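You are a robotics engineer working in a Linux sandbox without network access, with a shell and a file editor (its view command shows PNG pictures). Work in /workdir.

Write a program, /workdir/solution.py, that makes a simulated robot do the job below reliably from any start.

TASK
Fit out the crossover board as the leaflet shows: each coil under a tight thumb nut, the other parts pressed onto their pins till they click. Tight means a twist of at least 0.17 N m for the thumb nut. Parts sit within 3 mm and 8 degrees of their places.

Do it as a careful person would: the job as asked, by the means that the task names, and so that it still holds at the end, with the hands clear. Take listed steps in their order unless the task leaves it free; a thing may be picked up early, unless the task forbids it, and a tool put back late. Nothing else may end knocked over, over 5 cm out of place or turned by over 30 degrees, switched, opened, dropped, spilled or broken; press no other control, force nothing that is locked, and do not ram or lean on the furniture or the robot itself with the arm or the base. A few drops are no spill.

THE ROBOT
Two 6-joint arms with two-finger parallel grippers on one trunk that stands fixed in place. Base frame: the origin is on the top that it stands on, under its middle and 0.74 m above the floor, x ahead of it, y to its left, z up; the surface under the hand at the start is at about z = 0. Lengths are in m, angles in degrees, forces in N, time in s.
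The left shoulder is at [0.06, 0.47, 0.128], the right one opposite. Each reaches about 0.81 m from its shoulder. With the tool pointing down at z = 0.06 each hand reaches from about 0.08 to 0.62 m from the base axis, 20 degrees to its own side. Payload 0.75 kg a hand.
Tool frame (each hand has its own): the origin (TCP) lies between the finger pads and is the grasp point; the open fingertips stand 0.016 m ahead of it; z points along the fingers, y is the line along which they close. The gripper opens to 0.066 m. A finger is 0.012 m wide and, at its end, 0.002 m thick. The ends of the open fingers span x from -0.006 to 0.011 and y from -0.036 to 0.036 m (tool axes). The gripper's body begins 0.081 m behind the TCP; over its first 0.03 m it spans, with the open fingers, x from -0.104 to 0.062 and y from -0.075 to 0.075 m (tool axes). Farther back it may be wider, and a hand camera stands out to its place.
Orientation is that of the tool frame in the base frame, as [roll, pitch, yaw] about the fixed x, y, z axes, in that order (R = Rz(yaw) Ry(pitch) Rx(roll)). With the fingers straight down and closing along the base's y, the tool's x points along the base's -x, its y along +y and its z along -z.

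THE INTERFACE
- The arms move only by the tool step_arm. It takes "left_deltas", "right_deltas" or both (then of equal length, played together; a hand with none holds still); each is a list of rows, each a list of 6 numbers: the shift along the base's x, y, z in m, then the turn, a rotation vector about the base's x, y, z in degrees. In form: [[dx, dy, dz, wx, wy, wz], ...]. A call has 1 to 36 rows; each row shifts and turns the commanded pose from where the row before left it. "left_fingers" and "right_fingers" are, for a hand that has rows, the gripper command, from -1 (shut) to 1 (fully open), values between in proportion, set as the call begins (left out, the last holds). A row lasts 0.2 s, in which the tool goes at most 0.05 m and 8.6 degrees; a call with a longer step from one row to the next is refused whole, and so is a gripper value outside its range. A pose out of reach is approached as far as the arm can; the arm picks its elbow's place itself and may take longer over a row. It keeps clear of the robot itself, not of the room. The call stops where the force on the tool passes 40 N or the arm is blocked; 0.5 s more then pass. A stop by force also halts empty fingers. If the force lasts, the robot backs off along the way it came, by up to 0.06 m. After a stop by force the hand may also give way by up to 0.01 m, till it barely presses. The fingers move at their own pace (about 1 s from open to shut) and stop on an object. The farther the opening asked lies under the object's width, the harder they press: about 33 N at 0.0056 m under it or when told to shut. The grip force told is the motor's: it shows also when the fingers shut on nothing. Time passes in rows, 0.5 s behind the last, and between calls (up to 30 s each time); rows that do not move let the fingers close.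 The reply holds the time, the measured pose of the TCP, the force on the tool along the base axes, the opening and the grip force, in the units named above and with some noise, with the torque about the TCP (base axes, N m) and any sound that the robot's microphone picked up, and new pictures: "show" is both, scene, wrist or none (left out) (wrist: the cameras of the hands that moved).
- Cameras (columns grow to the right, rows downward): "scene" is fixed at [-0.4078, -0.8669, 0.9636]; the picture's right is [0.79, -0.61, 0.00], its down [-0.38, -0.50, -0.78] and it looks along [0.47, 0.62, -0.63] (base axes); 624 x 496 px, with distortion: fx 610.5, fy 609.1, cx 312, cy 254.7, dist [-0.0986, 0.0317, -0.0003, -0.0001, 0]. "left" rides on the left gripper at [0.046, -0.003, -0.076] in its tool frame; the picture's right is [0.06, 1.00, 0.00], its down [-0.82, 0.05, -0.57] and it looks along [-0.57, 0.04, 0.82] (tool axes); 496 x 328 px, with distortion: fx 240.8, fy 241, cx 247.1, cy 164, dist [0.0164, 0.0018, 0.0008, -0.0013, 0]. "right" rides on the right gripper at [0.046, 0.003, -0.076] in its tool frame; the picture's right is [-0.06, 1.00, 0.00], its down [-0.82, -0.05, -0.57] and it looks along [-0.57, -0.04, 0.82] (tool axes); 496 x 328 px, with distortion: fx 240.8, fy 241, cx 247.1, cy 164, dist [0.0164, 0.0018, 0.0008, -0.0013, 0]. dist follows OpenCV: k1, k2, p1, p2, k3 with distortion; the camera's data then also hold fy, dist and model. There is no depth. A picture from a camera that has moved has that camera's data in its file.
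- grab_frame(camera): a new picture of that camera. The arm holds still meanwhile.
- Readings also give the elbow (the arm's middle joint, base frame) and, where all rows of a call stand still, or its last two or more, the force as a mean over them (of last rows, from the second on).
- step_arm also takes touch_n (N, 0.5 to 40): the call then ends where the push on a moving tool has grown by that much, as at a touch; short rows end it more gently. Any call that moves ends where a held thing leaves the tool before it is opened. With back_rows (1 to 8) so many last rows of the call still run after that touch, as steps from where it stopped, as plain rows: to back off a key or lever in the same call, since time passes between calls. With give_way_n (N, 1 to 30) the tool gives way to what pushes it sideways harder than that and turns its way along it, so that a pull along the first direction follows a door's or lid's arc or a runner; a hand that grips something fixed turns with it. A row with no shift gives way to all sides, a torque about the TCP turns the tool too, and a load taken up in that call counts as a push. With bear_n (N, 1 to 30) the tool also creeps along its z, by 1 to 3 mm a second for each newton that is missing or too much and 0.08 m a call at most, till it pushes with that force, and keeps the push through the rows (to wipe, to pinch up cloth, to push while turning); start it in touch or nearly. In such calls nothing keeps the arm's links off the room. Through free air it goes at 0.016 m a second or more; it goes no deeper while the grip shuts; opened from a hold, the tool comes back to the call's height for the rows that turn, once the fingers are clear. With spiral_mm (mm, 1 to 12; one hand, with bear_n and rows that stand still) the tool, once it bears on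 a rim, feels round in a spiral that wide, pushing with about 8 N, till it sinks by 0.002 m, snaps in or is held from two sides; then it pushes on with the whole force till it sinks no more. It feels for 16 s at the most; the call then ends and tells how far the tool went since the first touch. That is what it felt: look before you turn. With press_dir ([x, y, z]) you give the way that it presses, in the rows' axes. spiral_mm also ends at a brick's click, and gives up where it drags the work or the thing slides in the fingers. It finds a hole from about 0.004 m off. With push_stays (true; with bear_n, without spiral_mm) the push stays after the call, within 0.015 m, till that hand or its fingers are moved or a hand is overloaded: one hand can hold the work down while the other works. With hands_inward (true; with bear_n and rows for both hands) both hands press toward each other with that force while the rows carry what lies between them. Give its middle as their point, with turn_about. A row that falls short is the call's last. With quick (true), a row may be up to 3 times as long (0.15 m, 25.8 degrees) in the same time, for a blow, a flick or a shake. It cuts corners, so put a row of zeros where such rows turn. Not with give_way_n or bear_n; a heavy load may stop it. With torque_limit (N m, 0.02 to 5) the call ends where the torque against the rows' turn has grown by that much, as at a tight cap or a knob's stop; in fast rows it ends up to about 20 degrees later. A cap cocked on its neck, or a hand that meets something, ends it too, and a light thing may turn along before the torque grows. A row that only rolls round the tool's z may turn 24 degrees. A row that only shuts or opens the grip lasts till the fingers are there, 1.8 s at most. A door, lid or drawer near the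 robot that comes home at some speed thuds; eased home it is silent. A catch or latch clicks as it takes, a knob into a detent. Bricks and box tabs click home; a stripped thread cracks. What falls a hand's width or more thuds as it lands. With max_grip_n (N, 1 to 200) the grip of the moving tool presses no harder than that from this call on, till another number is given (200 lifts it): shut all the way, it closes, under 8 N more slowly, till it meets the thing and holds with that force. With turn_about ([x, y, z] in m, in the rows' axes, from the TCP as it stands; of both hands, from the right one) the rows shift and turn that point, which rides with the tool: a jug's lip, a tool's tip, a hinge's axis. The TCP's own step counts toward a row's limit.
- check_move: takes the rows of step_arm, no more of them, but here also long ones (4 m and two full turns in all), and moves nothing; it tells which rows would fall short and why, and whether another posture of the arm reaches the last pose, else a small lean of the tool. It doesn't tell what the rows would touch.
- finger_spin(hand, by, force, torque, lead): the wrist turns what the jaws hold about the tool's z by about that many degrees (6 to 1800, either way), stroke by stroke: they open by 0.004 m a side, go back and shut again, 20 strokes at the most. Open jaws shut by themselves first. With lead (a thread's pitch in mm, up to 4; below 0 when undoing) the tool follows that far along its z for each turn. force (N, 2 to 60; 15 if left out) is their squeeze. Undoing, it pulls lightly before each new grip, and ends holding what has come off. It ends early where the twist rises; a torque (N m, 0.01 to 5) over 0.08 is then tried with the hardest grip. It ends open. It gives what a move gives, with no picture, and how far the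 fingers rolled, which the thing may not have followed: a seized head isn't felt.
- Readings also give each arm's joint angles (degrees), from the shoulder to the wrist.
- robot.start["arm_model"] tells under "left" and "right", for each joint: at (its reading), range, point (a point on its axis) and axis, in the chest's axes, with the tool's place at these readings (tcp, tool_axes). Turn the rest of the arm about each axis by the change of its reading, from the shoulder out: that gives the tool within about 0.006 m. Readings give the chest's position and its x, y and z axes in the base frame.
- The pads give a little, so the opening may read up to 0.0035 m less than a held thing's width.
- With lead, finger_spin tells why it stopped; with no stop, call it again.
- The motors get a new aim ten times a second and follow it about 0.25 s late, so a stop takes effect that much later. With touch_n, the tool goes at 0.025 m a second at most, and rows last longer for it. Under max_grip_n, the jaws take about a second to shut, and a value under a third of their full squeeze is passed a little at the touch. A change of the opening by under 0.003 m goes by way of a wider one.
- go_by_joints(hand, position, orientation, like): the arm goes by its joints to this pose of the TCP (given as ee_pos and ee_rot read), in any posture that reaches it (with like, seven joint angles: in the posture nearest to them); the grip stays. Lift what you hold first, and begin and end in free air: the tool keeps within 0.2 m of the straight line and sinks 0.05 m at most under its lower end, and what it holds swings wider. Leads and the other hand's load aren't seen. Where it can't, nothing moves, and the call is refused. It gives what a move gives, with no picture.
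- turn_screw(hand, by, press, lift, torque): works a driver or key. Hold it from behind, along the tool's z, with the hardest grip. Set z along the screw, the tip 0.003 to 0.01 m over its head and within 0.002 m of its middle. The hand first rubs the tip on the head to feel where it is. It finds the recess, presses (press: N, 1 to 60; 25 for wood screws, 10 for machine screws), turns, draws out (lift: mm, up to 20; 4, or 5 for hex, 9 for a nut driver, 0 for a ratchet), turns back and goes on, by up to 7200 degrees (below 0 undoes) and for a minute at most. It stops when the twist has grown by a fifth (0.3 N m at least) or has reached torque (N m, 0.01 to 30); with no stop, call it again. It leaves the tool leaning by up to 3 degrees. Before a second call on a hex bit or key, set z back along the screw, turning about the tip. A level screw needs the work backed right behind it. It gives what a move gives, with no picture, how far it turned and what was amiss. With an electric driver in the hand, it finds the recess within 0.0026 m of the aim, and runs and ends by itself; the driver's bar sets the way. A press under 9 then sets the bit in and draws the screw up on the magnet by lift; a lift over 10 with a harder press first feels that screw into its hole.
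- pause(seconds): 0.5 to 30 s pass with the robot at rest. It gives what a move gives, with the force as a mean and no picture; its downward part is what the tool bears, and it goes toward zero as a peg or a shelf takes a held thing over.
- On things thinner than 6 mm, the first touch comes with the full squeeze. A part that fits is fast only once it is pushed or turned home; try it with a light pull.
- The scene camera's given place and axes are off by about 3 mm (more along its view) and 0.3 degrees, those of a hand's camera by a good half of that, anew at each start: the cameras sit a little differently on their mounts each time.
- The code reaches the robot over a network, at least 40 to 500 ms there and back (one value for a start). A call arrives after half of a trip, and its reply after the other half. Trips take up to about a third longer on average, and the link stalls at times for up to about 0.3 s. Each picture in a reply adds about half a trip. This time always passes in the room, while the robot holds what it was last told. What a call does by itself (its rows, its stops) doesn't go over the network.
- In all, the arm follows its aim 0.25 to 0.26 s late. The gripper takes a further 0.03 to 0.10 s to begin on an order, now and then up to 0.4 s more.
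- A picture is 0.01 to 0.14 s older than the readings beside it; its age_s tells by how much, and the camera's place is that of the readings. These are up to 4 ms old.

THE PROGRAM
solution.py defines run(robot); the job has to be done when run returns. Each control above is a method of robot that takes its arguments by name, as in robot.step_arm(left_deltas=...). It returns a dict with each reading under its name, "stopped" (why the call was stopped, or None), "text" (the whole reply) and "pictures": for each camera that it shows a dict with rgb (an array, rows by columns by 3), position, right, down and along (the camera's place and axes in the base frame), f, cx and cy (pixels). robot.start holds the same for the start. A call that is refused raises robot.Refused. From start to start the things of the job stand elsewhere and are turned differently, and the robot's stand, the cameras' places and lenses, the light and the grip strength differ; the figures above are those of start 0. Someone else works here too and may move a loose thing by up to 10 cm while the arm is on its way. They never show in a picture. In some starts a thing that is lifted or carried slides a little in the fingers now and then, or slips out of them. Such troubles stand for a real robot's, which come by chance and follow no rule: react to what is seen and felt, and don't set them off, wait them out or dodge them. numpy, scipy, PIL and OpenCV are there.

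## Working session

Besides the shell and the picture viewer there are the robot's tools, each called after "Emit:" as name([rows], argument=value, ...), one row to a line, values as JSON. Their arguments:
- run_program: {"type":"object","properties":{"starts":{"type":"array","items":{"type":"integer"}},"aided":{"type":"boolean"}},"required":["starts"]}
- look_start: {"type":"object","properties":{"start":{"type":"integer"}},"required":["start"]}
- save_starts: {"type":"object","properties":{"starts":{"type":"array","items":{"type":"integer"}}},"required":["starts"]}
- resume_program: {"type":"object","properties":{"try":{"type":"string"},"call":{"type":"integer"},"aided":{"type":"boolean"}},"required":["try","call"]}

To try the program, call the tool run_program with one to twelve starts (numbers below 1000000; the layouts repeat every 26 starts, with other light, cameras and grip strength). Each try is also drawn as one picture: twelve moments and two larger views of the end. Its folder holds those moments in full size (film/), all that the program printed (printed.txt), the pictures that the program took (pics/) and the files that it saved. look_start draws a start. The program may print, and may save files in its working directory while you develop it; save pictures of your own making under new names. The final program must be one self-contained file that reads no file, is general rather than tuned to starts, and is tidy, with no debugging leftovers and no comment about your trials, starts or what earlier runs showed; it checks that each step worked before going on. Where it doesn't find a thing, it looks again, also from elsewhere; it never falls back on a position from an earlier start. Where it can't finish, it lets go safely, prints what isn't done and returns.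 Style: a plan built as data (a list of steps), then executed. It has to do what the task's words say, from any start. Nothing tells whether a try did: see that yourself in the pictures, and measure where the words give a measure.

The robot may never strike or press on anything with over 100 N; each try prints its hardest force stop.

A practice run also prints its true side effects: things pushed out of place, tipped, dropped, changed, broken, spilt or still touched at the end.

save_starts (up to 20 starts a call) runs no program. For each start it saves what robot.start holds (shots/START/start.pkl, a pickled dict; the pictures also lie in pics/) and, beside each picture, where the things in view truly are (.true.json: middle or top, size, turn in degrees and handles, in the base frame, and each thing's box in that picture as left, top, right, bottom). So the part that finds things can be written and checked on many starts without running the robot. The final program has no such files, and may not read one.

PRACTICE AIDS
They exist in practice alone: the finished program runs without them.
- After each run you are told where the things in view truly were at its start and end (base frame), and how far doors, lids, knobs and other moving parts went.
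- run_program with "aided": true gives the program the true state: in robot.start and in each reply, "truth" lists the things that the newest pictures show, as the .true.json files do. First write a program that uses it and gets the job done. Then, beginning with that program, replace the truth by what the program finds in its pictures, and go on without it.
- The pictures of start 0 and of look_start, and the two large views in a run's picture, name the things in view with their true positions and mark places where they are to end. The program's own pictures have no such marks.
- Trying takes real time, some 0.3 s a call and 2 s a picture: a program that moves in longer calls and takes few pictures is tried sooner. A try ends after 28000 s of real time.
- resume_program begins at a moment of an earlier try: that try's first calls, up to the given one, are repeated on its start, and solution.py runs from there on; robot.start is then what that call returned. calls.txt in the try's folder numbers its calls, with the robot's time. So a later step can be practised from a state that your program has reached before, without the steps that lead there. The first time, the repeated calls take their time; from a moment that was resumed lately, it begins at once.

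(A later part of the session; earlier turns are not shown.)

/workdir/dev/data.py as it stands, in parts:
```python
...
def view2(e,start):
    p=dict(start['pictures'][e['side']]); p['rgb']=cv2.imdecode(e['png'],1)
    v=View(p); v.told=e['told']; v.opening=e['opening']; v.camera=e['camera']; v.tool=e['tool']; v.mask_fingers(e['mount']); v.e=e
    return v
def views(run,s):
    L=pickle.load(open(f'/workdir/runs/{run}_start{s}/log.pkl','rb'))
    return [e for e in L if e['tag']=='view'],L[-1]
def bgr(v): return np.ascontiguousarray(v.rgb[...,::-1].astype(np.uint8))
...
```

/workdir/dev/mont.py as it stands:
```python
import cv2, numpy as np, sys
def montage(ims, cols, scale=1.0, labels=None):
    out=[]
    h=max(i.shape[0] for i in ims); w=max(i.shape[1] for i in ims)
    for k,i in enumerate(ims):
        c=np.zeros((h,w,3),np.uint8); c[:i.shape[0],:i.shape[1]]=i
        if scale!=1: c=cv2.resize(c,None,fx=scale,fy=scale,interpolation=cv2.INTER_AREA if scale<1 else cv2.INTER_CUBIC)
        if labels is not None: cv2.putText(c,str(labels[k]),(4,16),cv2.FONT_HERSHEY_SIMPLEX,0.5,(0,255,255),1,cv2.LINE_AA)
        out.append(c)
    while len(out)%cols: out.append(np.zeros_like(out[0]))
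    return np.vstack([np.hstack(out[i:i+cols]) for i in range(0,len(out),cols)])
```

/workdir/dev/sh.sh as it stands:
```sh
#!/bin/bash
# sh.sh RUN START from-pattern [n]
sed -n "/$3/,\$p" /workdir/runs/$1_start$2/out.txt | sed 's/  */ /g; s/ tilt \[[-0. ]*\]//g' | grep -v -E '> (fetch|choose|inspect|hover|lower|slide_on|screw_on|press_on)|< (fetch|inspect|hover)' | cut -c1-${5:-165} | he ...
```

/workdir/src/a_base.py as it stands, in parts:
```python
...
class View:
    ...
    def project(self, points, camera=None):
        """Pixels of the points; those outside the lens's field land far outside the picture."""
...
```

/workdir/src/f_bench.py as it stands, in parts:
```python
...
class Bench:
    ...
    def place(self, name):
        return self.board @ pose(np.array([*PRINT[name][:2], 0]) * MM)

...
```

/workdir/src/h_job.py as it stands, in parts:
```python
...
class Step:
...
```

```bash
cd /workdir && dev/sh.sh 019 4 "> attempt.*'C3'" 52 260; echo; dev/sh.sh 019 4 "> attempt.*'OUT'" 36 260
```

```text
1258.5 > attempt Step(action='press_on', name='yellow capacitor', place='C3')
1264.0 445. r 17 o66 [447.3 -56.6 92. ] t [-0.2 0.3] h142.5 F -9.6 -10.5 -4.7 Tz 0.01 w66.1 0.1 
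1264.0 446. look 69
1264.0 find_at 0.98 [448.1 -56.1 0. ] yaw 143.3 moved [-0. 2. 0.1]
1264.0 > grip G(right w18 c3.3) yellow capacitor@[448.1 -56.1 0. ] yaw 143.3
1266.7 447. r 8 o29 [447. -54.8 52.9] t [-0. 0.2] h143.3 F 11.2 10.2 1.2 Tz -0.01 w29.0 0.0 
1266.7 settle [-0.6 -0.2 0.1 -0.2 -0. -0.1] -> [-0.6 -0.2 0.1 -0.2 -0. -0.1] 0
1269.4 448. r 10 [446.4 -55.3 24.6] t [-0.3 0. ] h143.3 F 6.5 6.7 -0.3 Tz 0.03 w29.0 0.1 
1269.4 settle [ 0. 0.4 0.4 -0. -0.3 -0. ] -> [ 0. 0.4 0.4 -0. -0.3 -0. ] 0
1270.5 449. r 1 o0 [446.5 -55.2 24.6] t [-0.2 0.1] h143.3 F 6.4 6.4 0.3 Tz 0.04 w16.8 30.0 
1272.8 450. r 8 [446.1 -55.6 52.9] t [-0.2 -0. ] h143.4 F 3.2 3.3 -2.7 Tz 0.03 w16.8 29.8 
1277.8 451. r 19 [251.3 5.5 71. ] t [0. 0.2] h90.4 F -0.7 0.8 -0.5 Tz 0.01 w16.8 30.0 
1277.8 452. look 70
1277.8 in_hand [ 1.9 0.1 23.4] change [-0. 0.1 -1.2 -0.2 1.5 -0.2]
1277.8 print 92 [-0.3 -0.3 -0.4 0.1 0. 0. ]
1280.3 453. r 7 [254.1 5.5 57. ] t [0.1 0. ] h90.3 F 1.6 2.7 -0.6 Tz 0.01 w16.8 30.2 
1280.3 settle [-0. -0.6 -0.1 0. 0.1 -0. ] -> [-0. -0.6 -0.1 0. 0.1 -0. ] 0
1298.2 454. r 4 {'bear_n': 11, 'spiral_mm': 4} [255.5 7.7 53.3] t [0.5 1.9] h90.2 F -2.1 0.0 13.3 Tz 0.0 w16.8 29.7 ['the right tool went since the first touch: [0.0007, 0.0002, -0.0002]']
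1300.6 455. r 8 [262.1 5.7 76.8] t [0.6 1.4] h90.6 F 6.3 13.4 0.7 Tz 0.0 w16.8 30.1 
1303.2 456. r 9 [256.4 4.2 69.4] t [-0.2 0.1] h90.1 F 2.2 6.3 0.1 Tz 0.0 w16.8 30.0 
1303.2 457. look 71
1303.2 in_hand [ 2.5 0.1 23. ] change [ 0.6 0.1 -1.6 -0.1 3.5 0.3]
1303.2 print 107 [-0.3 -0.3 -0.4 0.1 0. 0. ]
1305.8 458. r 7 [256.4 2.6 55.2] t [-0.1 -0.2] h90.2 F -2.0 -5.2 -2.7 Tz -0.01 w16.8 29.8 
1307.5 459. r 5 [255.5 4.6 57.2] t [0.1 0. ] h90.2 F 3.7 8.3 0.3 Tz -0.04 w16.8 30.2 
1309.2 460. r 5 [254.3 3.8 55.2] t [ 0.1 -0.1] h90.4 F -1.6 -3.5 -3.0 Tz -0.03 w16.8 30.0 
1310.9 461. r 5 [253.7 3.7 57. ] t [-0.1 -0.3] h90.4 F -4.2 -8.6 -3.4 Tz -0.04 w16.8 29.8 
1312.6 462. r 5 [253.9 4.9 57.6] t [-0.1 0. ] h90.4 F -3.5 -8.9 -2.4 Tz -0.03 w16.8 29.8 
1312.6 settle [-2.5 2.4 1.7 0.2 -0.1 0.1] -> [ 0.1 0.1 -0.7 0. -0.1 -0.1] 4
1330.8 463. r 4 {'bear_n': 11, 'spiral_mm': 4} [256.2 10.3 53.1] t [0.5 2.2] h90.3 F 1.2 5.2 15.5 Tz 0.09 w16.8 29.8 ['the right tool went since the first touch: [0.0007, 0.0006, 0.0]']
1333.1 464. r 8 [261.8 5. 78.3] t [0.3 1.4] h90.5 F -3.4 -7.8 -3.9 Tz -0.01 w16.8 30.6 
1333.1 ! press_on it did not click
1333.1 > recover
1335.0 465. l 6 [280.4 396.7 172.1] t [0.2 0.1] h-0.1 F 2.3 -1.8 1.2 Tz 0.01 w65.7 0.1 
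1337.3 466. r 8 [264.7 3.5 115. ] t [0.5 1.1] h90.7 F -0.1 -0.5 -1.8 Tz -0.03 w16.8 29.6 
1337.3 > set_down right [211.6 -2.1 22. ] yaw 90.0
1340.0 467. r 9 [213. -0.7 69.4] t [-0. 0.3] h89.9 F 0.4 2.6 -0.6 Tz -0.03 w16.8 30.0 
1340.0 468. look 72
1340.0 in_hand [ 2.3 -0. 23.5] change [ 0.4 -0. -1.1 -0. 3.6 -0.4]
1340.0 print 145 [-0.1 -0.2 -0.4 0. 0.1 0.1]
1342.5 469. r 7 [213.3 -1.1 54.6] t [-0. 0.1] h90.1 F -2.7 -4.7 -2.5 Tz -0.06 w16.8 30.2 
1344.3 470. r 5 [213.4 -0.9 55.2] t [0.1 0.1] h90.0 F -0.5 0.3 0.9 Tz 0.07 w16.8 30.3 
1346.0 471. r 5 [212.4 -0.2 55.4] t [0.1 0.1] h90.1 F -2.0 -6.5 -2.4 Tz 0.04 w16.8 30.0 
1346.0 settle [-1.4 0.9 0.4 0. -0.1 -0.1] -> [-0.5 -0. -0.4 0. 0. -0.1] 2
1348.1 472. r 7 [213.4 1.8 47.7] t [0.2 0.4] h90.0 F 2.5 9.4 3.3 Tz -0.02 w16.8 29.7 
1348.1 > release right
1349.8 473. r 5 o28 [213.6 2. 47.7] t [0.3 0.5] h90.0 F 0.2 1.3 0.2 Tz -0.03 w27.9 0.0 
1352.5 474. r 10 [213.5 2.2 116.8] t [0.3 0.5] h89.8 F 0.7 3.6 -1.4 Tz 0.0 w27.9 0.1 
1359.2 475. r 28 [ 279.1 -399.9 159.3] t [-0.1 -0.1] h0.3 F 1.6 -0.1 0.7 Tz -0.02 w27.9 0.1 
1366.0 476. l 28 o66 [212.6 -2.4 109. ] t [-0.1 0.1] h-90.2 F -0.4 -0.7 -2.0 Tz 0.0 w65.7 0.1 
1366.0 477. look 73
1366.0 find_at 0.99 [213.8 2.3 22.1] yaw 89.3 moved [0.3 2.2 0.1]

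1595.3 > attempt Step(action='press_on', name='terminal strip', place='OUT')
1601.4 558. r 20 o66 [ 75.9 -228.5 79.3] t [ 0.1 -0.1] h169.5 F -0.6 -0.4 0.5 Tz 0.0 w65.8 0.1 
1601.4 559. look 87
1601.4 find_at 0.90 [ 78.4 -228.1 0.1] yaw 170.3 moved [0.9 2. 0. ]
1601.4 > grip G(right w16 c0.5) terminal strip@[ 78.4 -228.1 0.1] yaw 170.3
1604.2 560. r 8 o27 [ 76.4 -226.8 45.5] t [ 0.1 -0.2] h170.0 F 0.5 2.8 0.5 Tz -0.03 w26.7 0.0 
1604.2 settle [ 0. -1. -0.4 0.2 0.1 0.3] -> [ 0. -1. -0.4 0.2 0.1 0.3] 0
1606.7 561. r 9 [ 76.1 -227.9 24.8] t [ 0.1 -0.1] h170.4 F 0.5 -3.1 0.8 Tz 0.04 w26.7 0.1 
1606.7 settle [ 0.3 0.1 0.3 0.1 0.1 -0.1] -> [ 0.3 0.1 0.3 0.1 0.1 -0.1] 0
1608.2 562. r 1 o0 [ 76.1 -227.7 24.9] t [ 0.1 -0. ] h170.4 F 0.1 -3.2 0.1 Tz 0.0 w14.8 30.3 
1610.6 563. r 8 [ 75.8 -227.5 54.1] t [-0.1 -0. ] h170.5 F -0.8 2.4 -1.2 Tz 0.05 w14.8 30.2 
1617.1 564. r 28 [209.1 -76.4 70.9] t [ 0.2 -0.3] h90.3 F -1.3 -3.2 -2.5 Tz 0.01 w14.8 30.0 
1617.1 565. look 88
1617.1 in_hand [ 1.7 0.2 23.1] change [-0.6 0.2 -1.6 0.4 2.4 -0.7]
1617.1 print 148 [-0.3 0.3 0.3 -0.2 0.2 0. ]
1619.7 566. r 7 [208.8 -74.3 56.4] t [ 0. -0.1] h90.2 F 1.8 1.9 0.7 Tz -0.01 w14.8 29.7 
1619.7 settle [-0.3 -0.6 0.2 0.1 -0.1 0.1] -> [-0.3 -0.6 0.2 0.1 -0.1 0.1] 0
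1637.7 567. r 4 {'bear_n': 11, 'spiral_mm': 4} [212.7 -75.5 52.6] t [0.4 2.4] h91.5 F -4.6 -3.3 9.8 Tz -0.1 w14.8 29.3 ['the right tool went since the first touch: [0.003, -0.0044, -0.0003]']
1640.0 568. r 8 [221.6 -82.2 76.6] t [0.4 1.1] h90.6 F 1.0 1.4 -2.5 Tz -0.01 w14.8 30.5 
1642.6 569. r 9 [214.1 -78.6 69.4] t [ 0. -0.8] h90.0 F 1.5 3.5 0.5 Tz 0.0 w14.8 30.5 
1642.6 570. look 89
1642.6 in_hand [ 2.5 0.4 22.5] change [ 0.2 0.4 -2.3 0.1 4.7 -0.9]
1642.6 print 141 [-0.2 0.4 0.2 -0.1 0.1 0. ]
1645.2 571. r 7 [211.5 -76.6 54.8] t [ 0. -0.3] h89.7 F -0.6 -0.5 -1.7 Tz -0.04 w14.8 29.6 
1647.0 572. r 5 [210.3 -74.5 57.5] t [0.4 0.3] h90.3 F 2.5 5.3 -1.1 Tz 0.02 w14.8 30.2 
1648.7 573. r 5 [207.6 -76.9 55.1] t [-0.1 -0.6] h90.3 F -2.0 -0.9 -3.6 Tz -0.04 w14.8 29.8 
1650.4 574. r 5 [208.5 -74.2 56.4] t [0.1 0.2] h90.3 F 1.1 2.7 -2.1 Tz -0.04 w14.8 30.4 
1650.4 settle [-3.3 1.6 1.8 0.3 -0.1 0.6] -> [-0.2 -0.8 0.2 -0.2 0.1 -0. ] 3
1668.3 575. r 4 {'bear_n': 11, 'spiral_mm': 4} [212. -75.4 52.5] t [0.3 1.8] h90.2 F -5.2 -8.6 13.7 Tz 0.05 w14.8 30.1 ['the right tool went since the first touch: [0.0029, -0.0032, -0.0001]']
1670.6 576. r 8 [214.8 -74.7 77.8] t [0.4 1.2] h90.5 F 1.1 3.0 -1.6 Tz -0.01 w14.8 29.6 
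1670.6 ! press_on it did not click
1670.6 > recover
1672.5 577. l 6 [280.5 397.8 173. ] t [0.9 0.1] h0.0 F -1.3 1.4 -2.3 Tz -0.02 w65.9 0.1 
1674.9 578. r 8 [216.2 -75.2 114.5] t [0.7 0.9] h90.6 F 0.9 2.6 0.1 Tz 0.02 w14.8 29.4 
1674.9 > set_down right [133.6 -81.8 0. ] yaw 90.0
1678.0 579. r 10 [134. -77.9 47.1] t [ 0.1 -0.2] h90.4 F -0.6 1.0 -0.6 Tz -0.07 w14.8 30.4 
```

```bash
cd /workdir && cat > dev/t_press2.py <<'E'
import sys,re,pickle,glob
import numpy as np
run=sys.argv[1]
for s in sys.argv[2:]:
    L=open(f'/workdir/runs/{run}_start{s}/out.txt').read().split('\n')
    goal=None; place=None; lastt=0
    for l in L:
        m=re.search(r"> press_on Step.*place='(\w+)'",l)
        if m: place=m.group(1)
        m=re.search(r"< hover \[(.*?)\]",l)
        if m: goal=np.array(m.group(1).split(),float); lastt=float(l.split()[0])
        m=re.search(r"in_hand .*change \[(.*?)\]",l)
        if m: ih=np.array(m.group(1).split(),float)
        m=re.search(r"settle .*-> \[(.*?)\]",l)
        if m: se=np.array(m.group(1).split(),float)
        m=re.search(r"\d+\. (\w) \d+ \{'bear_n': 11(.*?)\} +\[(.*?)\].* h(\S+) F (\S+ \S+ \S+) .*touch: \[(.*?)\](.*)",l)
        if m and place:
            p=np.array(m.group(3).split(),float)-goal; w=np.array(m.group(6).split(','),float)*1000
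            if place[0]=='C' and place[1] in '12' and 'snap' not in l: continue
            print(f"{s} {place:3s} {m.group(1)} {float(l.split()[0])-lastt:4.1f}s hov{-se[0]:+.1f}{-se[1]:+.1f} touch{p[0]-w[0]:+.1f}{p[1]-w[1]:+.1f}{p[2]-w[2]:+.1f} end{p[0]:+.1f}{p[1]:+.1f}{p[2]:+.1f} ih{ih[0]:+.1f} {'*' if 'snap' in l else ' '}")
E
python3 dev/t_press2.py 019 0 1 2 3 4 5 6 7 | pr -2 -t -w 150
```

```text
0 R1  r	 9.1s hov-0.6-0.4 touch+1.1+1.8+6.2 end+0.0-1.2+0.5 ih+0.8 *	   4 C4	 r 18.3s hov+0.9-0.2 touch+1.9+1.7+7.7 end-0.7-1.1+2.0 ih-1.0 *
0 R2  r 18.1s hov+0.4-0.7 touch+2.5+1.8+5.0 end+1.7+1.9+5.3 ih+2.3	   4 C3	 r 17.9s hov+0.0+0.6 touch+0.8+2.6+6.6 end+1.5+2.8+6.4 ih-0.0
0 R2  r 10.2s hov+0.8+1.0 touch+2.1+2.0+5.1 end-0.3-0.2-0.7 ih+3.9 *	   4 C3	 r 18.2s hov-0.1-0.1 touch+1.6+4.7+6.2 end+2.3+5.3+6.2 ih+0.6
0 C2  r	 6.1s hov+0.8-0.6 touch+1.3+1.9+5.9 end-0.1-0.5+0.1 ih-0.1 *	   4 C3	 l 18.1s hov-0.6+0.1 touch+0.5-2.5+6.4 end+1.8-1.4+6.2 ih-0.2
0 C1  l	 4.7s hov-0.1+0.4 touch+0.9-1.9+4.8 end+0.0-0.5-0.7 ih+0.4 *	   4 C3	 l 17.9s hov-0.6-0.8 touch+0.0-3.1+6.3 end+1.4-2.1+6.3 ih+0.4
0 C4  r	 3.0s hov-0.6-0.1 touch+0.8+1.3+1.5 end+0.2+0.8+0.7 ih+1.9 *	   4 C3	 l  9.5s hov-0.0-0.7 touch+1.2-3.4+6.3 end-7.8-2.7+6.3 ih+1.2
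0 C3  r	 7.1s hov+0.2+0.1 touch+1.6+2.3+6.8 end-0.4-0.5+0.8 ih+0.1 *	   4 C3	 l  7.3s hov+0.3-0.3 touch+1.6-3.3+6.4 end-0.3+0.6+0.6 ih+1.5 *
0 F1  r	 6.7s hov+0.1+0.8 touch+1.4+1.4+5.7 end+0.1-0.7+0.1 ih+1.4 *	   4 F1	 r  6.7s hov+0.6-0.0 touch+1.1+1.4+6.4 end-1.0+0.1+0.7 ih+0.8 *
0 IN  r 17.3s hov-0.8-0.0 touch+0.4+2.9+6.1 end-1.4+13.4+5.7 ih-1.8	   4 IN	 r 17.7s hov+0.8+0.0 touch+1.1+1.0+6.4 end-1.2-0.6+0.5 ih+0.9 *
0 IN  r 16.4s hov+0.6+0.1 touch+1.7+2.0+5.5 end-3.1+13.5+5.3 ih-1.2	   4 OUT r 18.0s hov+0.3+0.6 touch+1.2+3.7+6.3 end+4.2-0.7+6.0 ih-0.6
0 IN  l	 7.6s hov-0.4-0.3 touch+0.5-2.9+5.4 end+0.1+0.2-0.5 ih+0.5 *	   4 OUT r 17.9s hov+0.2+0.8 touch+0.8+2.8+6.0 end+3.7-0.4+5.9 ih+0.2
0 OUT r	 9.6s hov-0.1-0.6 touch+1.1+2.2+6.5 end+0.4-1.0+0.6 ih+0.4 *	   4 OUT r 18.0s hov+0.3+0.3 touch+0.8+2.3+5.7 end+1.8+4.7+5.3 ih-2.4
1 R1  r	 6.2s hov-0.4+0.4 touch+0.9+2.3+5.8 end-0.8+0.1+0.0 ih+1.9 *	   4 OUT r 17.9s hov+0.9+0.2 touch+2.0+3.0+5.7 end+1.1+4.7+5.5 ih+2.8
1 R2  r 10.4s hov+0.2-0.5 touch+1.8+1.6+7.3 end-0.8+1.2+1.3 ih+2.3 *	   4 OUT r 12.5s hov-0.0-0.7 touch+1.2+2.6+6.3 end+6.5-5.7+6.1 ih-3.1
1 C2  l	 5.6s hov-0.6-0.1 touch+0.5-1.7+3.4 end+0.0+0.2-2.8 ih+2.0 *	   4 OUT r 17.9s hov+0.4-0.1 touch+1.7+3.1+5.2 end+1.3+3.9+5.2 ih+2.9
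1 C4  r	 7.0s hov-0.0-0.8 touch+2.1+2.2+6.1 end+0.4-0.7+0.4 ih+1.2 *	   4 OUT r 12.5s hov-0.6+0.1 touch+0.4+3.0+5.9 end+6.0-6.3+5.7 ih-2.6
1 C3  r	 6.7s hov-0.6-0.5 touch+0.8+1.8+5.6 end-0.5+0.7-0.1 ih+2.0 *	   4 OUT r 17.9s hov+0.9+0.5 touch+2.1+2.8+5.2 end+1.8+3.6+5.2 ih+0.4
1 F1  r	 6.2s hov+0.1+0.2 touch+1.6+2.5+5.8 end-1.0-0.1+0.0 ih+1.3 *	   4 OUT r 11.7s hov+0.2+0.3 touch+0.5+2.5+6.2 end+0.6+12.6+5.9 ih-2.6
1 IN  l 11.2s hov-0.3-0.4 touch+1.4-3.5+5.9 end-0.8+0.2+0.1 ih+0.8 *	   4 OUT r 11.7s hov+0.1-0.9 touch+1.2+2.8+6.2 end+1.1+12.8+5.9 ih-2.7
1 OUT r 17.8s hov+0.7-0.0 touch+1.6+2.6+5.9 end+1.2+4.5+5.5 ih-1.9	   5 R1	 r  7.2s hov-0.9+0.2 touch+1.6+2.0+5.2 end+0.2-0.3-0.5 ih+2.1 *
1 OUT r 17.8s hov+0.7-0.6 touch+1.9+1.7+5.8 end-0.5+4.0+5.6 ih+0.0	   5 R2	 r  9.3s hov+0.9-0.0 touch+2.6+1.6+6.3 end+0.3-2.1+0.5 ih+0.6 *
1 OUT r	 6.1s hov+0.0-0.6 touch+1.3+1.8+7.2 end-0.6-0.1+1.4 ih+1.7 *	   5 C2	 l  7.5s hov+0.4-0.5 touch+1.4-2.5+5.3 end+0.3+0.1-0.5 ih-1.6 *
2 R1  r	 7.2s hov+0.4+0.3 touch+0.3+0.7+4.3 end-1.6-0.9-1.5 ih+0.4 *	   5 C1	 l 12.8s hov+0.4-0.4 touch+2.4-2.8+4.8 end+0.1+0.4-1.4 ih-0.7 *
2 R2  r	 7.2s hov-0.5-0.2 touch+1.7+1.8+5.7 end-0.4+0.0-0.2 ih+0.2 *	   5 C4	 r  9.6s hov-0.7+0.2 touch+1.2+3.1+6.2 end+0.5-1.7+0.3 ih+0.2 *
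2 C2  l	 3.0s hov-0.7+1.7 touch+0.8-0.4-0.3 end+0.5+0.1-1.1 ih-0.4 *	   5 C3	 r  6.7s hov+0.8+0.5 touch+1.7+2.2+5.0 end+1.1-1.2-1.0 ih+0.5 *
2 C1  l	 7.9s hov+0.6-0.3 touch+1.9-2.7+5.2 end-1.1-0.5-1.4 ih+2.7 *	   5 F1	 r  9.2s hov-0.1-0.1 touch+2.1+2.9+5.4 end+0.9-1.2-0.3 ih+0.9 *
2 C4  r 10.2s hov+0.5+0.6 touch+0.5+1.2+5.7 end-1.2-0.1+0.2 ih+0.3 *	   5 IN	 l  7.2s hov+0.5+0.2 touch+1.7-2.5+5.7 end+0.4+0.2-0.2 ih+0.7 *
2 C3  r	 6.3s hov+0.2+0.4 touch+1.1+1.9+6.1 end-1.1-0.7+0.2 ih+0.3 *	   5 OUT r  6.2s hov+0.7-0.7 touch+2.1+2.2+5.3 end+1.0-1.0-0.6 ih+0.9 *
2 F1  r 18.1s hov-0.5-0.3 touch+1.9+3.2+5.2 end-1.2+7.6-0.4 ih+0.6	   6 R1	 r  6.5s hov+0.3+0.1 touch+1.4+2.3+7.2 end-0.7-0.2+1.4 ih-0.0 *
2 F1  r	 6.4s hov-0.2+0.7 touch+1.9+3.3+4.7 end-0.8+0.3-0.9 ih+1.8 *	   6 R2	 r  7.2s hov+0.4-0.8 touch+1.3+1.3+7.5 end-0.9-0.7+1.5 ih+1.3 *
2 IN  l	 7.4s hov+0.1+0.6 touch+1.6-2.5+5.3 end-0.9+0.3-0.7 ih+2.1 *	   6 C2	 l 12.6s hov+0.2+0.4 touch+2.2-3.4+5.5 end+0.2+0.0-0.6 ih+0.7 *
2 OUT r	 6.5s hov+0.3+1.1 touch+1.3+3.0+6.6 end-1.2-0.5+0.6 ih+0.8 *	   6 C1	 l  6.9s hov+0.0+0.2 touch+2.3-1.9+6.4 end+0.0+0.2+0.3 ih-0.1 *
3 R1  r	 7.0s hov-0.3-0.6 touch+1.5+1.3+5.4 end-0.1+0.1-0.3 ih+0.5 *	   6 C4	 r  3.6s hov+0.5+0.6 touch+0.8+0.4+6.1 end-0.3-0.8+1.2 ih-2.0 *
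3 R2  r	 6.7s hov+0.1+0.0 touch+1.6+2.0+5.7 end-0.3+0.4+0.0 ih+1.4 *	   6 C3	 r  3.5s hov+0.5-0.2 touch-0.7+0.1+2.8 end-0.4+0.6+2.1 ih+0.2 *
3 C2  l	 7.8s hov-0.4+0.7 touch+1.2-2.7+6.1 end+0.2+0.5+0.1 ih-1.8 *	   6 F1	 r  7.2s hov+0.8+0.5 touch+1.4+2.5+6.7 end-0.8+0.0+1.0 ih+0.2 *
3 C1  l	 7.8s hov+1.0+0.1 touch+2.5-1.8+6.0 end+0.0+0.6-0.1 ih-0.2 *	   6 IN	 l  7.3s hov-0.2+0.5 touch+1.9-2.6+6.1 end-0.4+0.3+0.2 ih+1.7 *
3 C4  r	 9.5s hov+0.3+0.1 touch+2.2+3.0+6.7 end-0.2-0.9+1.0 ih-1.0 *	   6 OUT r  9.5s hov-0.3+0.4 touch+0.4+3.1+8.1 end-1.3-0.7+2.4 ih+0.3 *
3 C3  r	 2.8s hov-0.1+0.5 touch+0.1+0.4+1.4 end-0.1-0.2+0.6 ih+0.2 *	   7 R1	 r  6.9s hov-0.5+0.6 touch+1.5+3.2+7.3 end+0.2+1.0+1.5 ih+1.8 *
3 F1  r	 9.7s hov+0.1+0.8 touch+1.6+3.2+5.9 end-0.5+0.0+0.3 ih+0.6 *	   7 R2	 r  6.3s hov-0.5-0.1 touch+1.4+2.2+6.0 end-0.1+0.2+0.2 ih+1.4 *
3 IN  l	 7.2s hov+1.0-0.2 touch+2.0-2.1+6.0 end+0.4+0.1+0.1 ih+2.0 *	   7 C2	 l 10.2s hov+0.7+0.5 touch+3.1-3.2+2.4 end+1.0+0.2-4.2 ih+0.4 *
3 OUT r	 6.2s hov-0.2-0.5 touch+0.7+1.9+6.2 end-0.2-0.6+0.3 ih+0.1 *	   7 C1	 l  6.5s hov-0.8+0.4 touch+1.7-3.8+2.9 end+0.8-1.7-5.4 ih+2.3 *
4 R1  r 17.9s hov+0.4-0.7 touch+2.0+1.8+8.0 end+0.1+1.7+8.0 ih+0.4	   7 C4	 r  9.3s hov+0.7-0.4 touch+2.3+2.5+7.2 end+0.0-0.8+1.5 ih-0.4 *
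4 R1  r	 6.9s hov+0.2+0.5 touch+1.0+1.9+7.7 end-1.1-0.8+1.9 ih+0.3 *	   7 C3	 r  5.9s hov-0.1-0.2 touch+0.4+1.4+6.4 end+0.0-0.7+0.5 ih-0.4 *
4 R2  r	 9.2s hov-0.7-0.1 touch+0.5+1.7+6.5 end-1.1-0.9+0.8 ih+0.9 *	   7 F1	 r  6.1s hov+0.4-0.5 touch+1.5+1.8+6.7 end-0.1-1.0+1.0 ih-0.9 *
4 C2  r	 6.3s hov-0.2+0.2 touch+0.4+2.6+5.1 end-1.0+0.5-0.7 ih-1.5 *	   7 IN	 l 17.9s hov-0.3-0.0 touch+1.1-2.9+5.8 end+2.2-2.0+5.7 ih+0.5
4 C1  l	 5.0s hov-0.8+0.4 touch+0.9-2.9+6.0 end-0.6-1.2-2.4 ih+1.2 *	   7 IN	 l 11.8s hov+0.4+0.8 touch+1.5-1.6+5.6 end+0.7+1.6-0.4 ih+0.9 *
4 C4  r 17.9s hov+0.3-0.6 touch+1.5+2.2+7.5 end-0.3+3.3+7.5 ih-1.6	   7 OUT r  8.7s hov-0.4-0.3 touch+0.9+2.1+5.3 end+0.1-0.8-0.5 ih+0.2 *
```

```bash
cd /workdir && dev/sh.sh 019 0 "> attempt.*'L1'" 32 150; echo ------; dev/sh.sh 019 1 "> attempt.*small coil" 200 190 | grep -B9 -A26 -m1 "held thing left"
```

```text
 153.9 > attempt Step(action='slide_on', name='large coil', place='L1')
 189.6 67. l 20 o66 [474.5 378.7 92.4] t [ 0. -0.2] h-20.5 F -0.9 0.0 -0.7 Tz 0.0 w65.9 0.1 
 189.6 68. look 30
 189.6 find_at 1.00 [474.8 377.6 -0.8] yaw 1.7 moved [ 0.2 -0.2 -0.4]
 189.6 > grip G(left w52 c0.0) large coil@[474.8 377.6 -0.8] yaw 1.7
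 192.9 69. l 9 o63 [474.5 377. 52.2] t [-0. 0.3] h-18.2 F 1.1 -0.6 -1.0 Tz -0.03 w63.1 0.1 
 192.9 settle [ 0.3 0.6 0. -0.3 -0. -0. ] -> [ 0.3 0.6 0. -0.3 -0. -0. ] 0
 195.7 70. l 9 [473.8 377. 27.8] t [-0.3 0. ] h-18.6 F -4.0 0.6 -1.5 Tz -0.03 w63.1 0.2 
 197.4 71. l 5 [475.3 376.7 28.1] t [ 0.2 -0.1] h-18.3 F -2.8 0.7 -1.1 Tz 0.03 w63.1 0.0 
 199.2 72. l 5 [475.1 378.4 28.2] t [-0. -0.] h-18.3 F -1.6 1.7 -1.7 Tz 0.01 w63.1 0.1 
 199.2 settle [ 1. 0.6 0.4 -0. -0.3 0.3] -> [-0.3 -0.8 0. 0. -0. 0. ] 2
 201.0 73. l 1 o0 [474.8 378.4 28.4] t [-0.1 -0. ] h-18.3 F 0.5 -0.1 -0.4 Tz -0.02 w0.0 24.9 
 202.8 74. l 1 o63 [475.2 378.3 28.5] t [-0. -0.] h-18.3 F -1.5 0.8 -0.3 Tz 0.03 w62.6 0.1 
 202.8 ! grip the fingers missed it
 202.8 ! fetch the fingers missed it
 202.8 ! slide_on the fingers missed it
 202.8 > recover
 206.2 75. l 13 [474.6 378.4 116.5] t [-0.2 -0. ] h-18.2 F 1.1 0.1 -0.8 Tz -0.01 w62.6 0.1 
 208.2 76. r 6 [ 280.8 -398.6 168.8] t [-0. -0.2] h0.3 F 6.0 3.1 3.4 Tz -0.04 w65.9 0.0 
 211.5 77. l 7 o66 [474.8 377.1 92.5] t [0.1 0.1] h-18.3 F 3.6 -0.8 -0.3 Tz -0.03 w65.6 0.1 
 211.5 78. look 31
 211.5 > lose large coil@[474.8 377.6 -0.8] yaw 1.7
 211.5 > search_near [0.5 0.4 0. ]
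 217.7 79. l 20 o66 [501.1 441.3 188.9] t [ 5.8 13.6] h-112.3 F 6.2 -1.6 3.5 Tz 0.06 w65.6 0.1 
 217.7 80. look 32
 223.1 81. l 16 o66 [428.3 427.8 187.6] t [-10.1 10.8] h-47.6 F -4.8 1.1 -2.9 Tz -0.04 w65.6 0.0 
 223.1 82. look 33
 228.4 83. l 17 o66 [412.9 352.4 184.8] t [-13.8 -5.5] h22.2 F 9.7 -2.1 1.6 Tz -0.04 w65.6 0.0 
 228.4 84. look 34
 233.7 85. l 16 o66 [471.6 309.7 188.6] t [ -0.7 -14.7] h87.4 F -3.1 -0.3 -2.5 Tz 0.02 w65.6 0.1 
 233.7 86. look 35
 233.7 found large coil@[422.5 416.9 -0.7] yaw -1.4
------
 293.0 124. l 17 o66 [209. 216.6 72.9] t [ 0.1 -0.2] h-53.0 F 1.5 -3.0 -0.2 Tz -0.01 w65.7 0.2 
 293.0 125. look 42
 293.0 find_at 0.99 [208.5 215.8 0.6] yaw 1.2 moved [ 0.1 -0.5 -0. ]
 293.0 > grip G(left w30 c0.0) small coil@[208.5 215.8 0.6] yaw 1.2
 295.4 126. l 8 o41 [208.6 215.6 42. ] t [ 0.1 -0.3] h-58.7 F -0.6 -0.8 0.5 Tz -0.05 w40.7 0.1 
 295.4 settle [-0.1 0.2 -0.3 0.3 0.1 -0.1] -> [-0.1 0.2 -0.3 0.3 0.1 -0.1] 0
 297.9 127. l 9 [209.3 215.3 21.6] t [0.2 0. ] h-58.5 F -0.6 0.8 -2.0 Tz 0.08 w40.7 0.1 
 297.9 settle [-0.8 0.6 0. -0. 0.2 -0.2] -> [-0.8 0.6 0. -0. 0.2 -0.2] 0
 298.9 128. l 1 o0 [209. 215.1 21.7] t [ 0.1 -0. ] h-58.4 F -0.7 -0.4 -0.2 Tz -0.05 w28.9 32.8 
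 301.0 129. l 8 [209.3 214.9 51.3] t [0.1 0.2] h-58.5 F 1.1 -2.0 1.2 Tz 0.0 w0.0 21.0 row 8 (left hand): the held thing left the tool; the commanded pose is now 
 301.0 ! grip stopped in row 8 (left hand): the held thing left the tool; the commanded pose is now the measured one
 301.0 ! fetch stopped in row 8 (left hand): the held thing left the tool; the commanded pose is now the measured one
 301.0 ! slide_on stopped in row 8 (left hand): the held thing left the tool; the commanded pose is now the measured one
 301.0 > recover
 303.8 130. l 11 [211. 211.9 120.2] t [ 0.3 -0.5] h-58.2 F 1.2 -1.5 -1.0 Tz -0.02 w0.0 21.3 
 303.8 > lose small coil@[208.9 215.8 30.2] yaw 1.2 tilt [-0. -0.3]
 303.8 > search_near [0.2 0.2 0. ]
 309.1 131. l 21 o66 [272.7 238.6 190.7] t [13.3 5. ] h-159.4 F 0.9 -1.3 0.6 Tz 0.08 w65.3 0.1 
 309.1 132. look 43
 313.4 133. l 16 o66 [214.1 281.5 188.8] t [ 1.2 14.5] h-95.0 F 0.1 -0.6 -0.5 Tz -0.02 w65.3 0.1 
 313.4 134. look 44
 318.0 135. l 17 o66 [147.9 244.1 188. ] t [-13.4 6.2] h-25.0 F 1.2 -0.5 -1.9 Tz 0.04 w65.3 0.0 
 318.0 136. look 45
 322.3 137. l 16 o66 [157.6 171.9 188.7] t [-11.4 -9.7] h40.2 F 2.2 -3.0 1.8 Tz -0.09 w65.3 0.2 
 322.3 138. look 46
 322.3 found small coil@[210. 214.8 -0.7] yaw -5.9
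 324.8 139. r 6 [ 279.7 -398.9 189.3] t [ 0. -0.] h-0.1 F 0.7 0.8 -1.3 Tz -0.02 w66.0 0.1 
 331.3 140. l 20 o66 [209.5 214.6 72.2] t [-0.1 0. ] h-45.8 F -1.2 1.6 -0.4 Tz -0.05 w65.3 0.0 
 331.3 141. look 47
 331.3 find_at 1.00 [210. 215.4 -0.8] yaw -5.1 moved [-0. 0.6 -0.1]
 331.3 > grip G(left w30 c0.1) small coil@[210. 215.4 -0.8] yaw -5.1
 333.8 142. l 8 o41 [210.1 215.3 40.6] t [-0.1 0. ] h-44.8 F 0.6 -0.2 0.5 Tz -0.03 w40.6 0.1 
 333.8 settle [-0.1 0.2 -0.4 -0. -0.1 -0.3] -> [-0.1 0.2 -0.4 -0. -0.1 -0.3] 0
 336.3 143. l 9 [209.6 214.7 20.4] t [0.1 0.1] h-45.3 F 0.2 -1.2 0.4 Tz -0.06 w40.6 0.1 
 336.3 settle [ 0.4 0.8 -0.2 -0.1 0.1 0.3] -> [ 0.4 0.8 -0.2 -0.1 0.1 0.3] 0
 337.3 144. l 1 o0 [209.5 214.4 20.4] t [-0. -0.1] h-45.5 F 0.4 -1.1 1.0 Tz -0.07 w28.2 32.4 
```

```bash
cd /workdir && dev/sh.sh 019 1 "> attempt.*slide_on.*thumb nut.*L3" 200 170 | grep -B9 -A62 -m1 "held thing left" | grep -v "settle \["
```

```text
 811.3 find_at 1.00 [257.2 0.8 22. ] yaw -147.2 moved [ 2.6 0.4 -0. ]
 811.3 > grip G(right w25 c1.1) thumb nut@[257.2 0.8 22. ] yaw -147.2
 813.7 323. r 8 o36 [259.3 0.6 59.3] t [-0.2 -0.3] h72.7 F 0.3 1.5 -1.4 Tz -0.02 w35.9 0.1 
 815.3 324. r 5 [257.2 1.2 61.3] t [0. 0.2] h72.8 F -1.1 -3.4 -1.3 Tz 0.01 w35.9 0.1 
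 817.5 325. r 8 [256.9 0.5 42.9] t [-0.1 -0.1] h72.9 F -0.3 -1.3 -0.5 Tz -0.01 w35.9 0.1 
 818.8 326. r 1 o0 [257.1 0.9 43. ] t [-0. 0.1] h72.9 F 0.0 0.7 0.3 Tz -0.01 w23.7 32.8 
 821.2 327. r 8 [257.2 1.3 71.2] t [-0. 0.1] h72.8 F 1.8 2.2 -2.3 Tz -0.01 w23.7 32.9 
 823.4 328. r 10 [361.2 -34.7 98.4] t [-0.5 -0.4] h69.8 F -4.3 -4.3 -5.7 Tz 0.0 w0.0 25.4 row 8 (right hand): the held thing left the tool; the commanded pose is now 
 823.4 ! hover stopped in row 8 (right hand): the held thing left the tool; the commanded pose is now the measured one
 823.4 ! slide_on stopped in row 8 (right hand): the held thing left the tool; the commanded pose is now the measured one
 823.4 > recover
 825.2 329. l 6 [278.5 400.4 171.3] t [-0.4 -0.2] h0.4 F 2.3 -1.0 -1.3 Tz -0.01 w35.0 0.0 
 827.0 330. r 6 [364.6 -30.2 135.9] t [0.7 1.3] h69.9 F 4.1 8.3 2.0 Tz -0.05 w0.0 26.1 
 827.0 > lose thumb nut@[361. -34.9 77.4] yaw -150.2 tilt [0.5 0.6]
 827.0 > search_near [ 0.4 -0. 0.1]
 832.6 331. r 23 o66 [314. 14.7 195.2] t [-10.2 9.5] h-44.7 F 3.1 4.8 0.7 Tz -0.06 w65.9 0.0 
 832.6 332. look 61
 836.9 333. r 16 o66 [298.1 -57.6 193.1] t [-13.2 -5. ] h20.2 F 0.0 1.1 -1.8 Tz -0.02 w65.9 0.1 
 836.9 334. look 62
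 841.4 335. r 17 o66 [ 361.5 -101.5 188.7] t [ -0.1 -14.8] h90.3 F 8.9 14.1 4.6 Tz -0.03 w65.9 0.0 
 841.4 336. look 63
 845.7 337. r 16 o66 [422.7 -62.4 187.1] t [13.2 -6.3] h155.3 F 12.6 16.8 5.8 Tz -0.02 w65.9 0.1 
 845.7 338. look 64
 845.7 > survey
 851.1 339. r 21 o66 [139.2 -57.4 223.1] t [ -2.1 -11.7] h79.1 F 0.7 4.7 1.8 Tz -0.02 w65.9 0.0 
 851.1 340. look 65
 853.9 341. r 10 o66 [ 278.1 -111.2 220.7] t [ -6.2 -10.3] h58.9 F 1.0 1.3 0.7 Tz 0.0 w65.9 0.2 
 853.9 342. look 66
 856.8 343. r 10 o66 [ 386.8 -207.3 221. ] t [-9.2 -7.5] h39.0 F -0.5 -0.5 -1.6 Tz -0.03 w65.9 0.0 
 856.8 344. look 67
 859.6 345. r 10 o66 [ 456. -333. 220.5] t [-11.3 -3.9] h18.8 F -5.4 -2.4 -4.9 Tz 0.04 w65.9 0.1 
 859.6 346. look 68
 862.5 347. r 10 o66 [ 479.6 -462.4 219.9] t [-12. -0.2] h0.9 F -9.2 0.0 -5.8 Tz 0.04 w65.9 0.0 
 862.5 348. look 69
 866.0 349. r 13 o66 [ 280.3 -454.5 220.2] t [-17.4 -1.5] h4.3 F -1.2 -0.6 -2.5 Tz 0.08 w65.9 0.1 
 866.0 350. look 70
 868.9 351. r 10 o66 [ 255.5 -369.3 219.2] t [-15.9 -8.1] h27.0 F -1.0 0.7 -2.4 Tz 0.0 w65.9 0.1 
 868.9 352. look 71
 871.7 353. r 10 o66 [ 204.4 -304.1 219.3] t [-11.8 -13.4] h49.1 F -0.6 -0.5 -0.7 Tz -0.06 w65.9 0.0 
 871.7 354. look 72
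 874.6 355. r 10 o66 [ 131.6 -262.6 219.7] t [ -5.7 -16.7] h70.9 F -0.2 -0.8 -0.9 Tz -0.01 w65.9 0.0 
 874.6 356. look 73
 877.5 357. r 10 o66 [ 48.3 -249.9 220.2] t [ 1.1 -17.6] h93.3 F -0.4 -4.7 -2.3 Tz 0.02 w65.9 0.1 
 877.5 358. look 74
 880.1 359. r 9 o66 [ -28.9 -268.2 220. ] t [ 7.1 -16.3] h114.0 F -2.3 3.9 -1.5 Tz 0.0 w65.9 0.0 
 880.1 360. look 75
 887.8 361. r 34 [ 280. -399.5 160.4] t [-0.1 0.2] h-0.1 F 0.8 -0.1 1.0 Tz -0.01 w65.9 0.1 
 893.7 362. l 26 o66 [139.5 58. 221.6] t [-2.4 11.5] h-78.8 F 0.6 -3.6 1.7 Tz 0.0 w65.7 0.1 
 893.7 363. look 76
 896.5 364. l 10 o66 [278.4 111.5 219.6] t [-6.3 10.3] h-58.9 F -2.9 6.5 -5.1 Tz -0.03 w65.7 0.1 
 896.5 365. look 77
 899.3 366. l 10 o66 [386.8 207.1 219.7] t [-9.3 7.5] h-38.7 F 5.2 -3.7 3.8 Tz -0.01 w65.7 0.1 
 899.3 367. look 78
 902.2 368. l 10 o66 [455.9 332.4 221.5] t [-11.2 3.8] h-19.0 F -9.8 3.5 -5.8 Tz -0.04 w65.7 0.1 
 902.2 369. look 79
 905.3 370. l 10 o66 [479.5 462.4 217.8] t [-12.1 0.2] h-1.0 F -3.1 0.1 -2.7 Tz 0.01 w65.7 0.0 
 905.3 371. look 80
 908.9 372. l 13 o66 [280.6 453.9 219.9] t [-17.4 1.4] h-4.0 F 2.7 0.8 -0.4 Tz -0.02 w65.7 0.0 
 908.9 373. look 81
 911.7 374. l 10 o66 [255.3 369.2 220. ] t [-15.8 8. ] h-27.1 F 0.4 -0.7 0.2 Tz 0.03 w65.7 0.0 
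 911.7 375. look 82
 914.6 376. l 10 o66 [203.3 303.8 220.4] t [-11.6 13.2] h-49.2 F -0.4 1.5 0.5 Tz 0.04 w65.7 0.0 
 914.6 377. look 83
 917.4 378. l 10 o66 [131.4 262.1 219.8] t [-5.9 16.7] h-70.7 F -1.2 2.7 -3.8 Tz 0.0 w65.7 0.1 
 917.4 379. look 84
 920.3 380. l 10 o66 [ 48.5 250.3 220.4] t [ 0.9 17.6] h-93.1 F 0.8 3.4 -3.5 Tz 0.0 w65.7 0.1 
 920.3 381. look 85
 923.2 382. l 10 o66 [-29.8 268.4 219.9] t [ 7.4 16.4] h-113.9 F -0.7 -0.5 -0.3 Tz -0.02 w65.7 0.0 
 923.2 383. look 86
 923.2 found thumb nut@[268.8 -27.3 22. ] yaw -0.2
```

```bash
cd /workdir && grep found runs/019_start3/out.txt | grep -v "not found" | cut -c1-70 | head -20; dev/sh.sh 019 5 "> attempt.*slide_on.*thumb nut.*L2" 200 170 | grep -B12 -A12 -m1 "missed" | grep -v "settle \["; cd dev; export OMP_NUM_THREADS=1; cat > t_tmp.py <<'E'
from data import *
E,end=views('019',3)
ims=[]
for e in E[:30]:
    v=view2(e,end['start'])
    p=v.project(np.array([0.165,0.253,0.007]))
    if 0<p[0]<496 and 0<p[1]<328:
        x,y=p.astype(int); im=cv2.copyMakeBorder(bgr(v),50,50,50,50,0)[y:y+100,x:x+100]; ims.append(cv2.resize(im,None,fx=2,fy=2,interpolation=cv2.INTER_CUBIC))
print(len(ims))
cv2.imwrite('/tmp/a.png',np.hstack(ims[:7]))
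E
python3 t_tmp.py
```

```text
 154.7   found small coil@[360.5 282.1  -0.5] yaw -2.0 tilt [0. 0.]
 154.7   found medium coil@[392.8 393.2  -0.3] yaw 0.6 tilt [0. 0.]
 154.7   found thumb nut@[311.6 479.3   0. ] yaw 9.7 tilt [0. 0.]
 154.7   found large coil@[143.1  20.2  -0.8] yaw -0.6 tilt [ 0. -0.]
 154.7   found blue capacitor@[ 402.3 -323.7    0. ] yaw 27.8 tilt [-0
 154.7   found black capacitor@[ 479.5 -122.2   -0. ] yaw 18.3 tilt [-
 154.7   found red capacitor@[ 308.4 -271.9    0.4] yaw 26.9 tilt [0. 
 154.7   found thumb nut@[430.5 175.8   0.3] yaw 4.7 tilt [ 0. -0.]
 154.7   found tweeter fuse@[444.4  66.8  -0.1] yaw 115.9 tilt [-0. -0
 154.7   found cement resistor@[ 480.5 -319.5    0.4] yaw 98.4 tilt [0
 154.7   found cement resistor@[ 404.1 -193.5    0.2] yaw 4.9 tilt [-0
 154.7   found terminal strip@[ 364.5 -432.8    0.1] yaw 99.6 tilt [ 0
 154.7   found yellow capacitor@[  57.9 -117.3    0.1] yaw 39.6 tilt [
 154.7   found terminal strip@[467.1 -56.4  -0. ] yaw 12.5 tilt [-0.  
 524.3 > attempt Step(action='slide_on', name='thumb nut', place='L2')
 531.8 199. l 25 o66 [462.3 123.4 73. ] t [-0.8 0.2] h-42.3 F 2.5 -1.0 -0.7 Tz -0.02 w66.2 0.2 
 531.8 200. look 44
 531.8 find_at 1.00 [462.1 121.9 0.2] yaw -2.8 moved [ 0.6 -1.3 -0. ]
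 531.8 > grip G(left w25 c0.0) thumb nut@[462.1 121.9 0.2] yaw -2.8
 534.7 201. l 8 o36 [463.1 121.6 40.2] t [-0.5 -0. ] h-42.5 F 2.9 -1.9 -1.6 Tz -0.01 w35.9 0.2 
 537.3 202. l 9 [461.7 121.7 19.9] t [-0.2 0.1] h-42.8 F 1.4 -1.0 -2.0 Tz -0.02 w35.9 0.1 
 538.7 203. l 1 o0 [461.8 121.6 20.1] t [-0.1 0.1] h-42.8 F 1.2 -0.6 -2.2 Tz -0.03 w0.0 25.7 
 540.2 204. l 1 o36 [461.9 121.5 20.4] t [-0.1 0.1] h-42.8 F 0.3 0.1 -2.1 Tz 0.02 w36.0 0.1 
 540.2 ! grip the fingers missed it
 540.2 ! fetch the fingers missed it
 540.2 ! slide_on the fingers missed it
 540.2 > recover
 543.9 205. l 14 [462.2 121.1 118.9] t [-0. -0.] h-42.8 F -2.4 2.4 -2.1 Tz 0.0 w36.0 0.0 
 545.9 206. r 6 [ 281.4 -399. 170.4] t [ 0.3 -0.3] h0.3 F 3.3 0.0 1.5 Tz -0.01 w66.0 0.1 
 551.0 207. l 16 o66 [410. 448.3 68.8] t [ 0.1 -0.1] h10.5 F 5.9 -0.3 -0.1 Tz -0.01 w66.1 0.1 
 551.0 208. look 45
 551.0 find_at 1.00 [409.8 449.2 -0.2] yaw -10.4 moved [ 0.7 -0.7 -0. ]
 551.0 > grip G(left w25 c0.1) thumb nut@[409.8 449.2 -0.2] yaw -10.4
 553.9 209. l 8 o36 [408.9 448.2 38.4] t [ 0.1 -0.1] h9.4 F 2.7 1.0 -0.6 Tz 0.05 w36.0 0.0 
 556.3 210. l 8 [410.8 449.1 20.1] t [ 0.2 -0.1] h9.7 F 6.8 -0.6 -0.5 Tz 0.03 w36.0 0.1 
9
```

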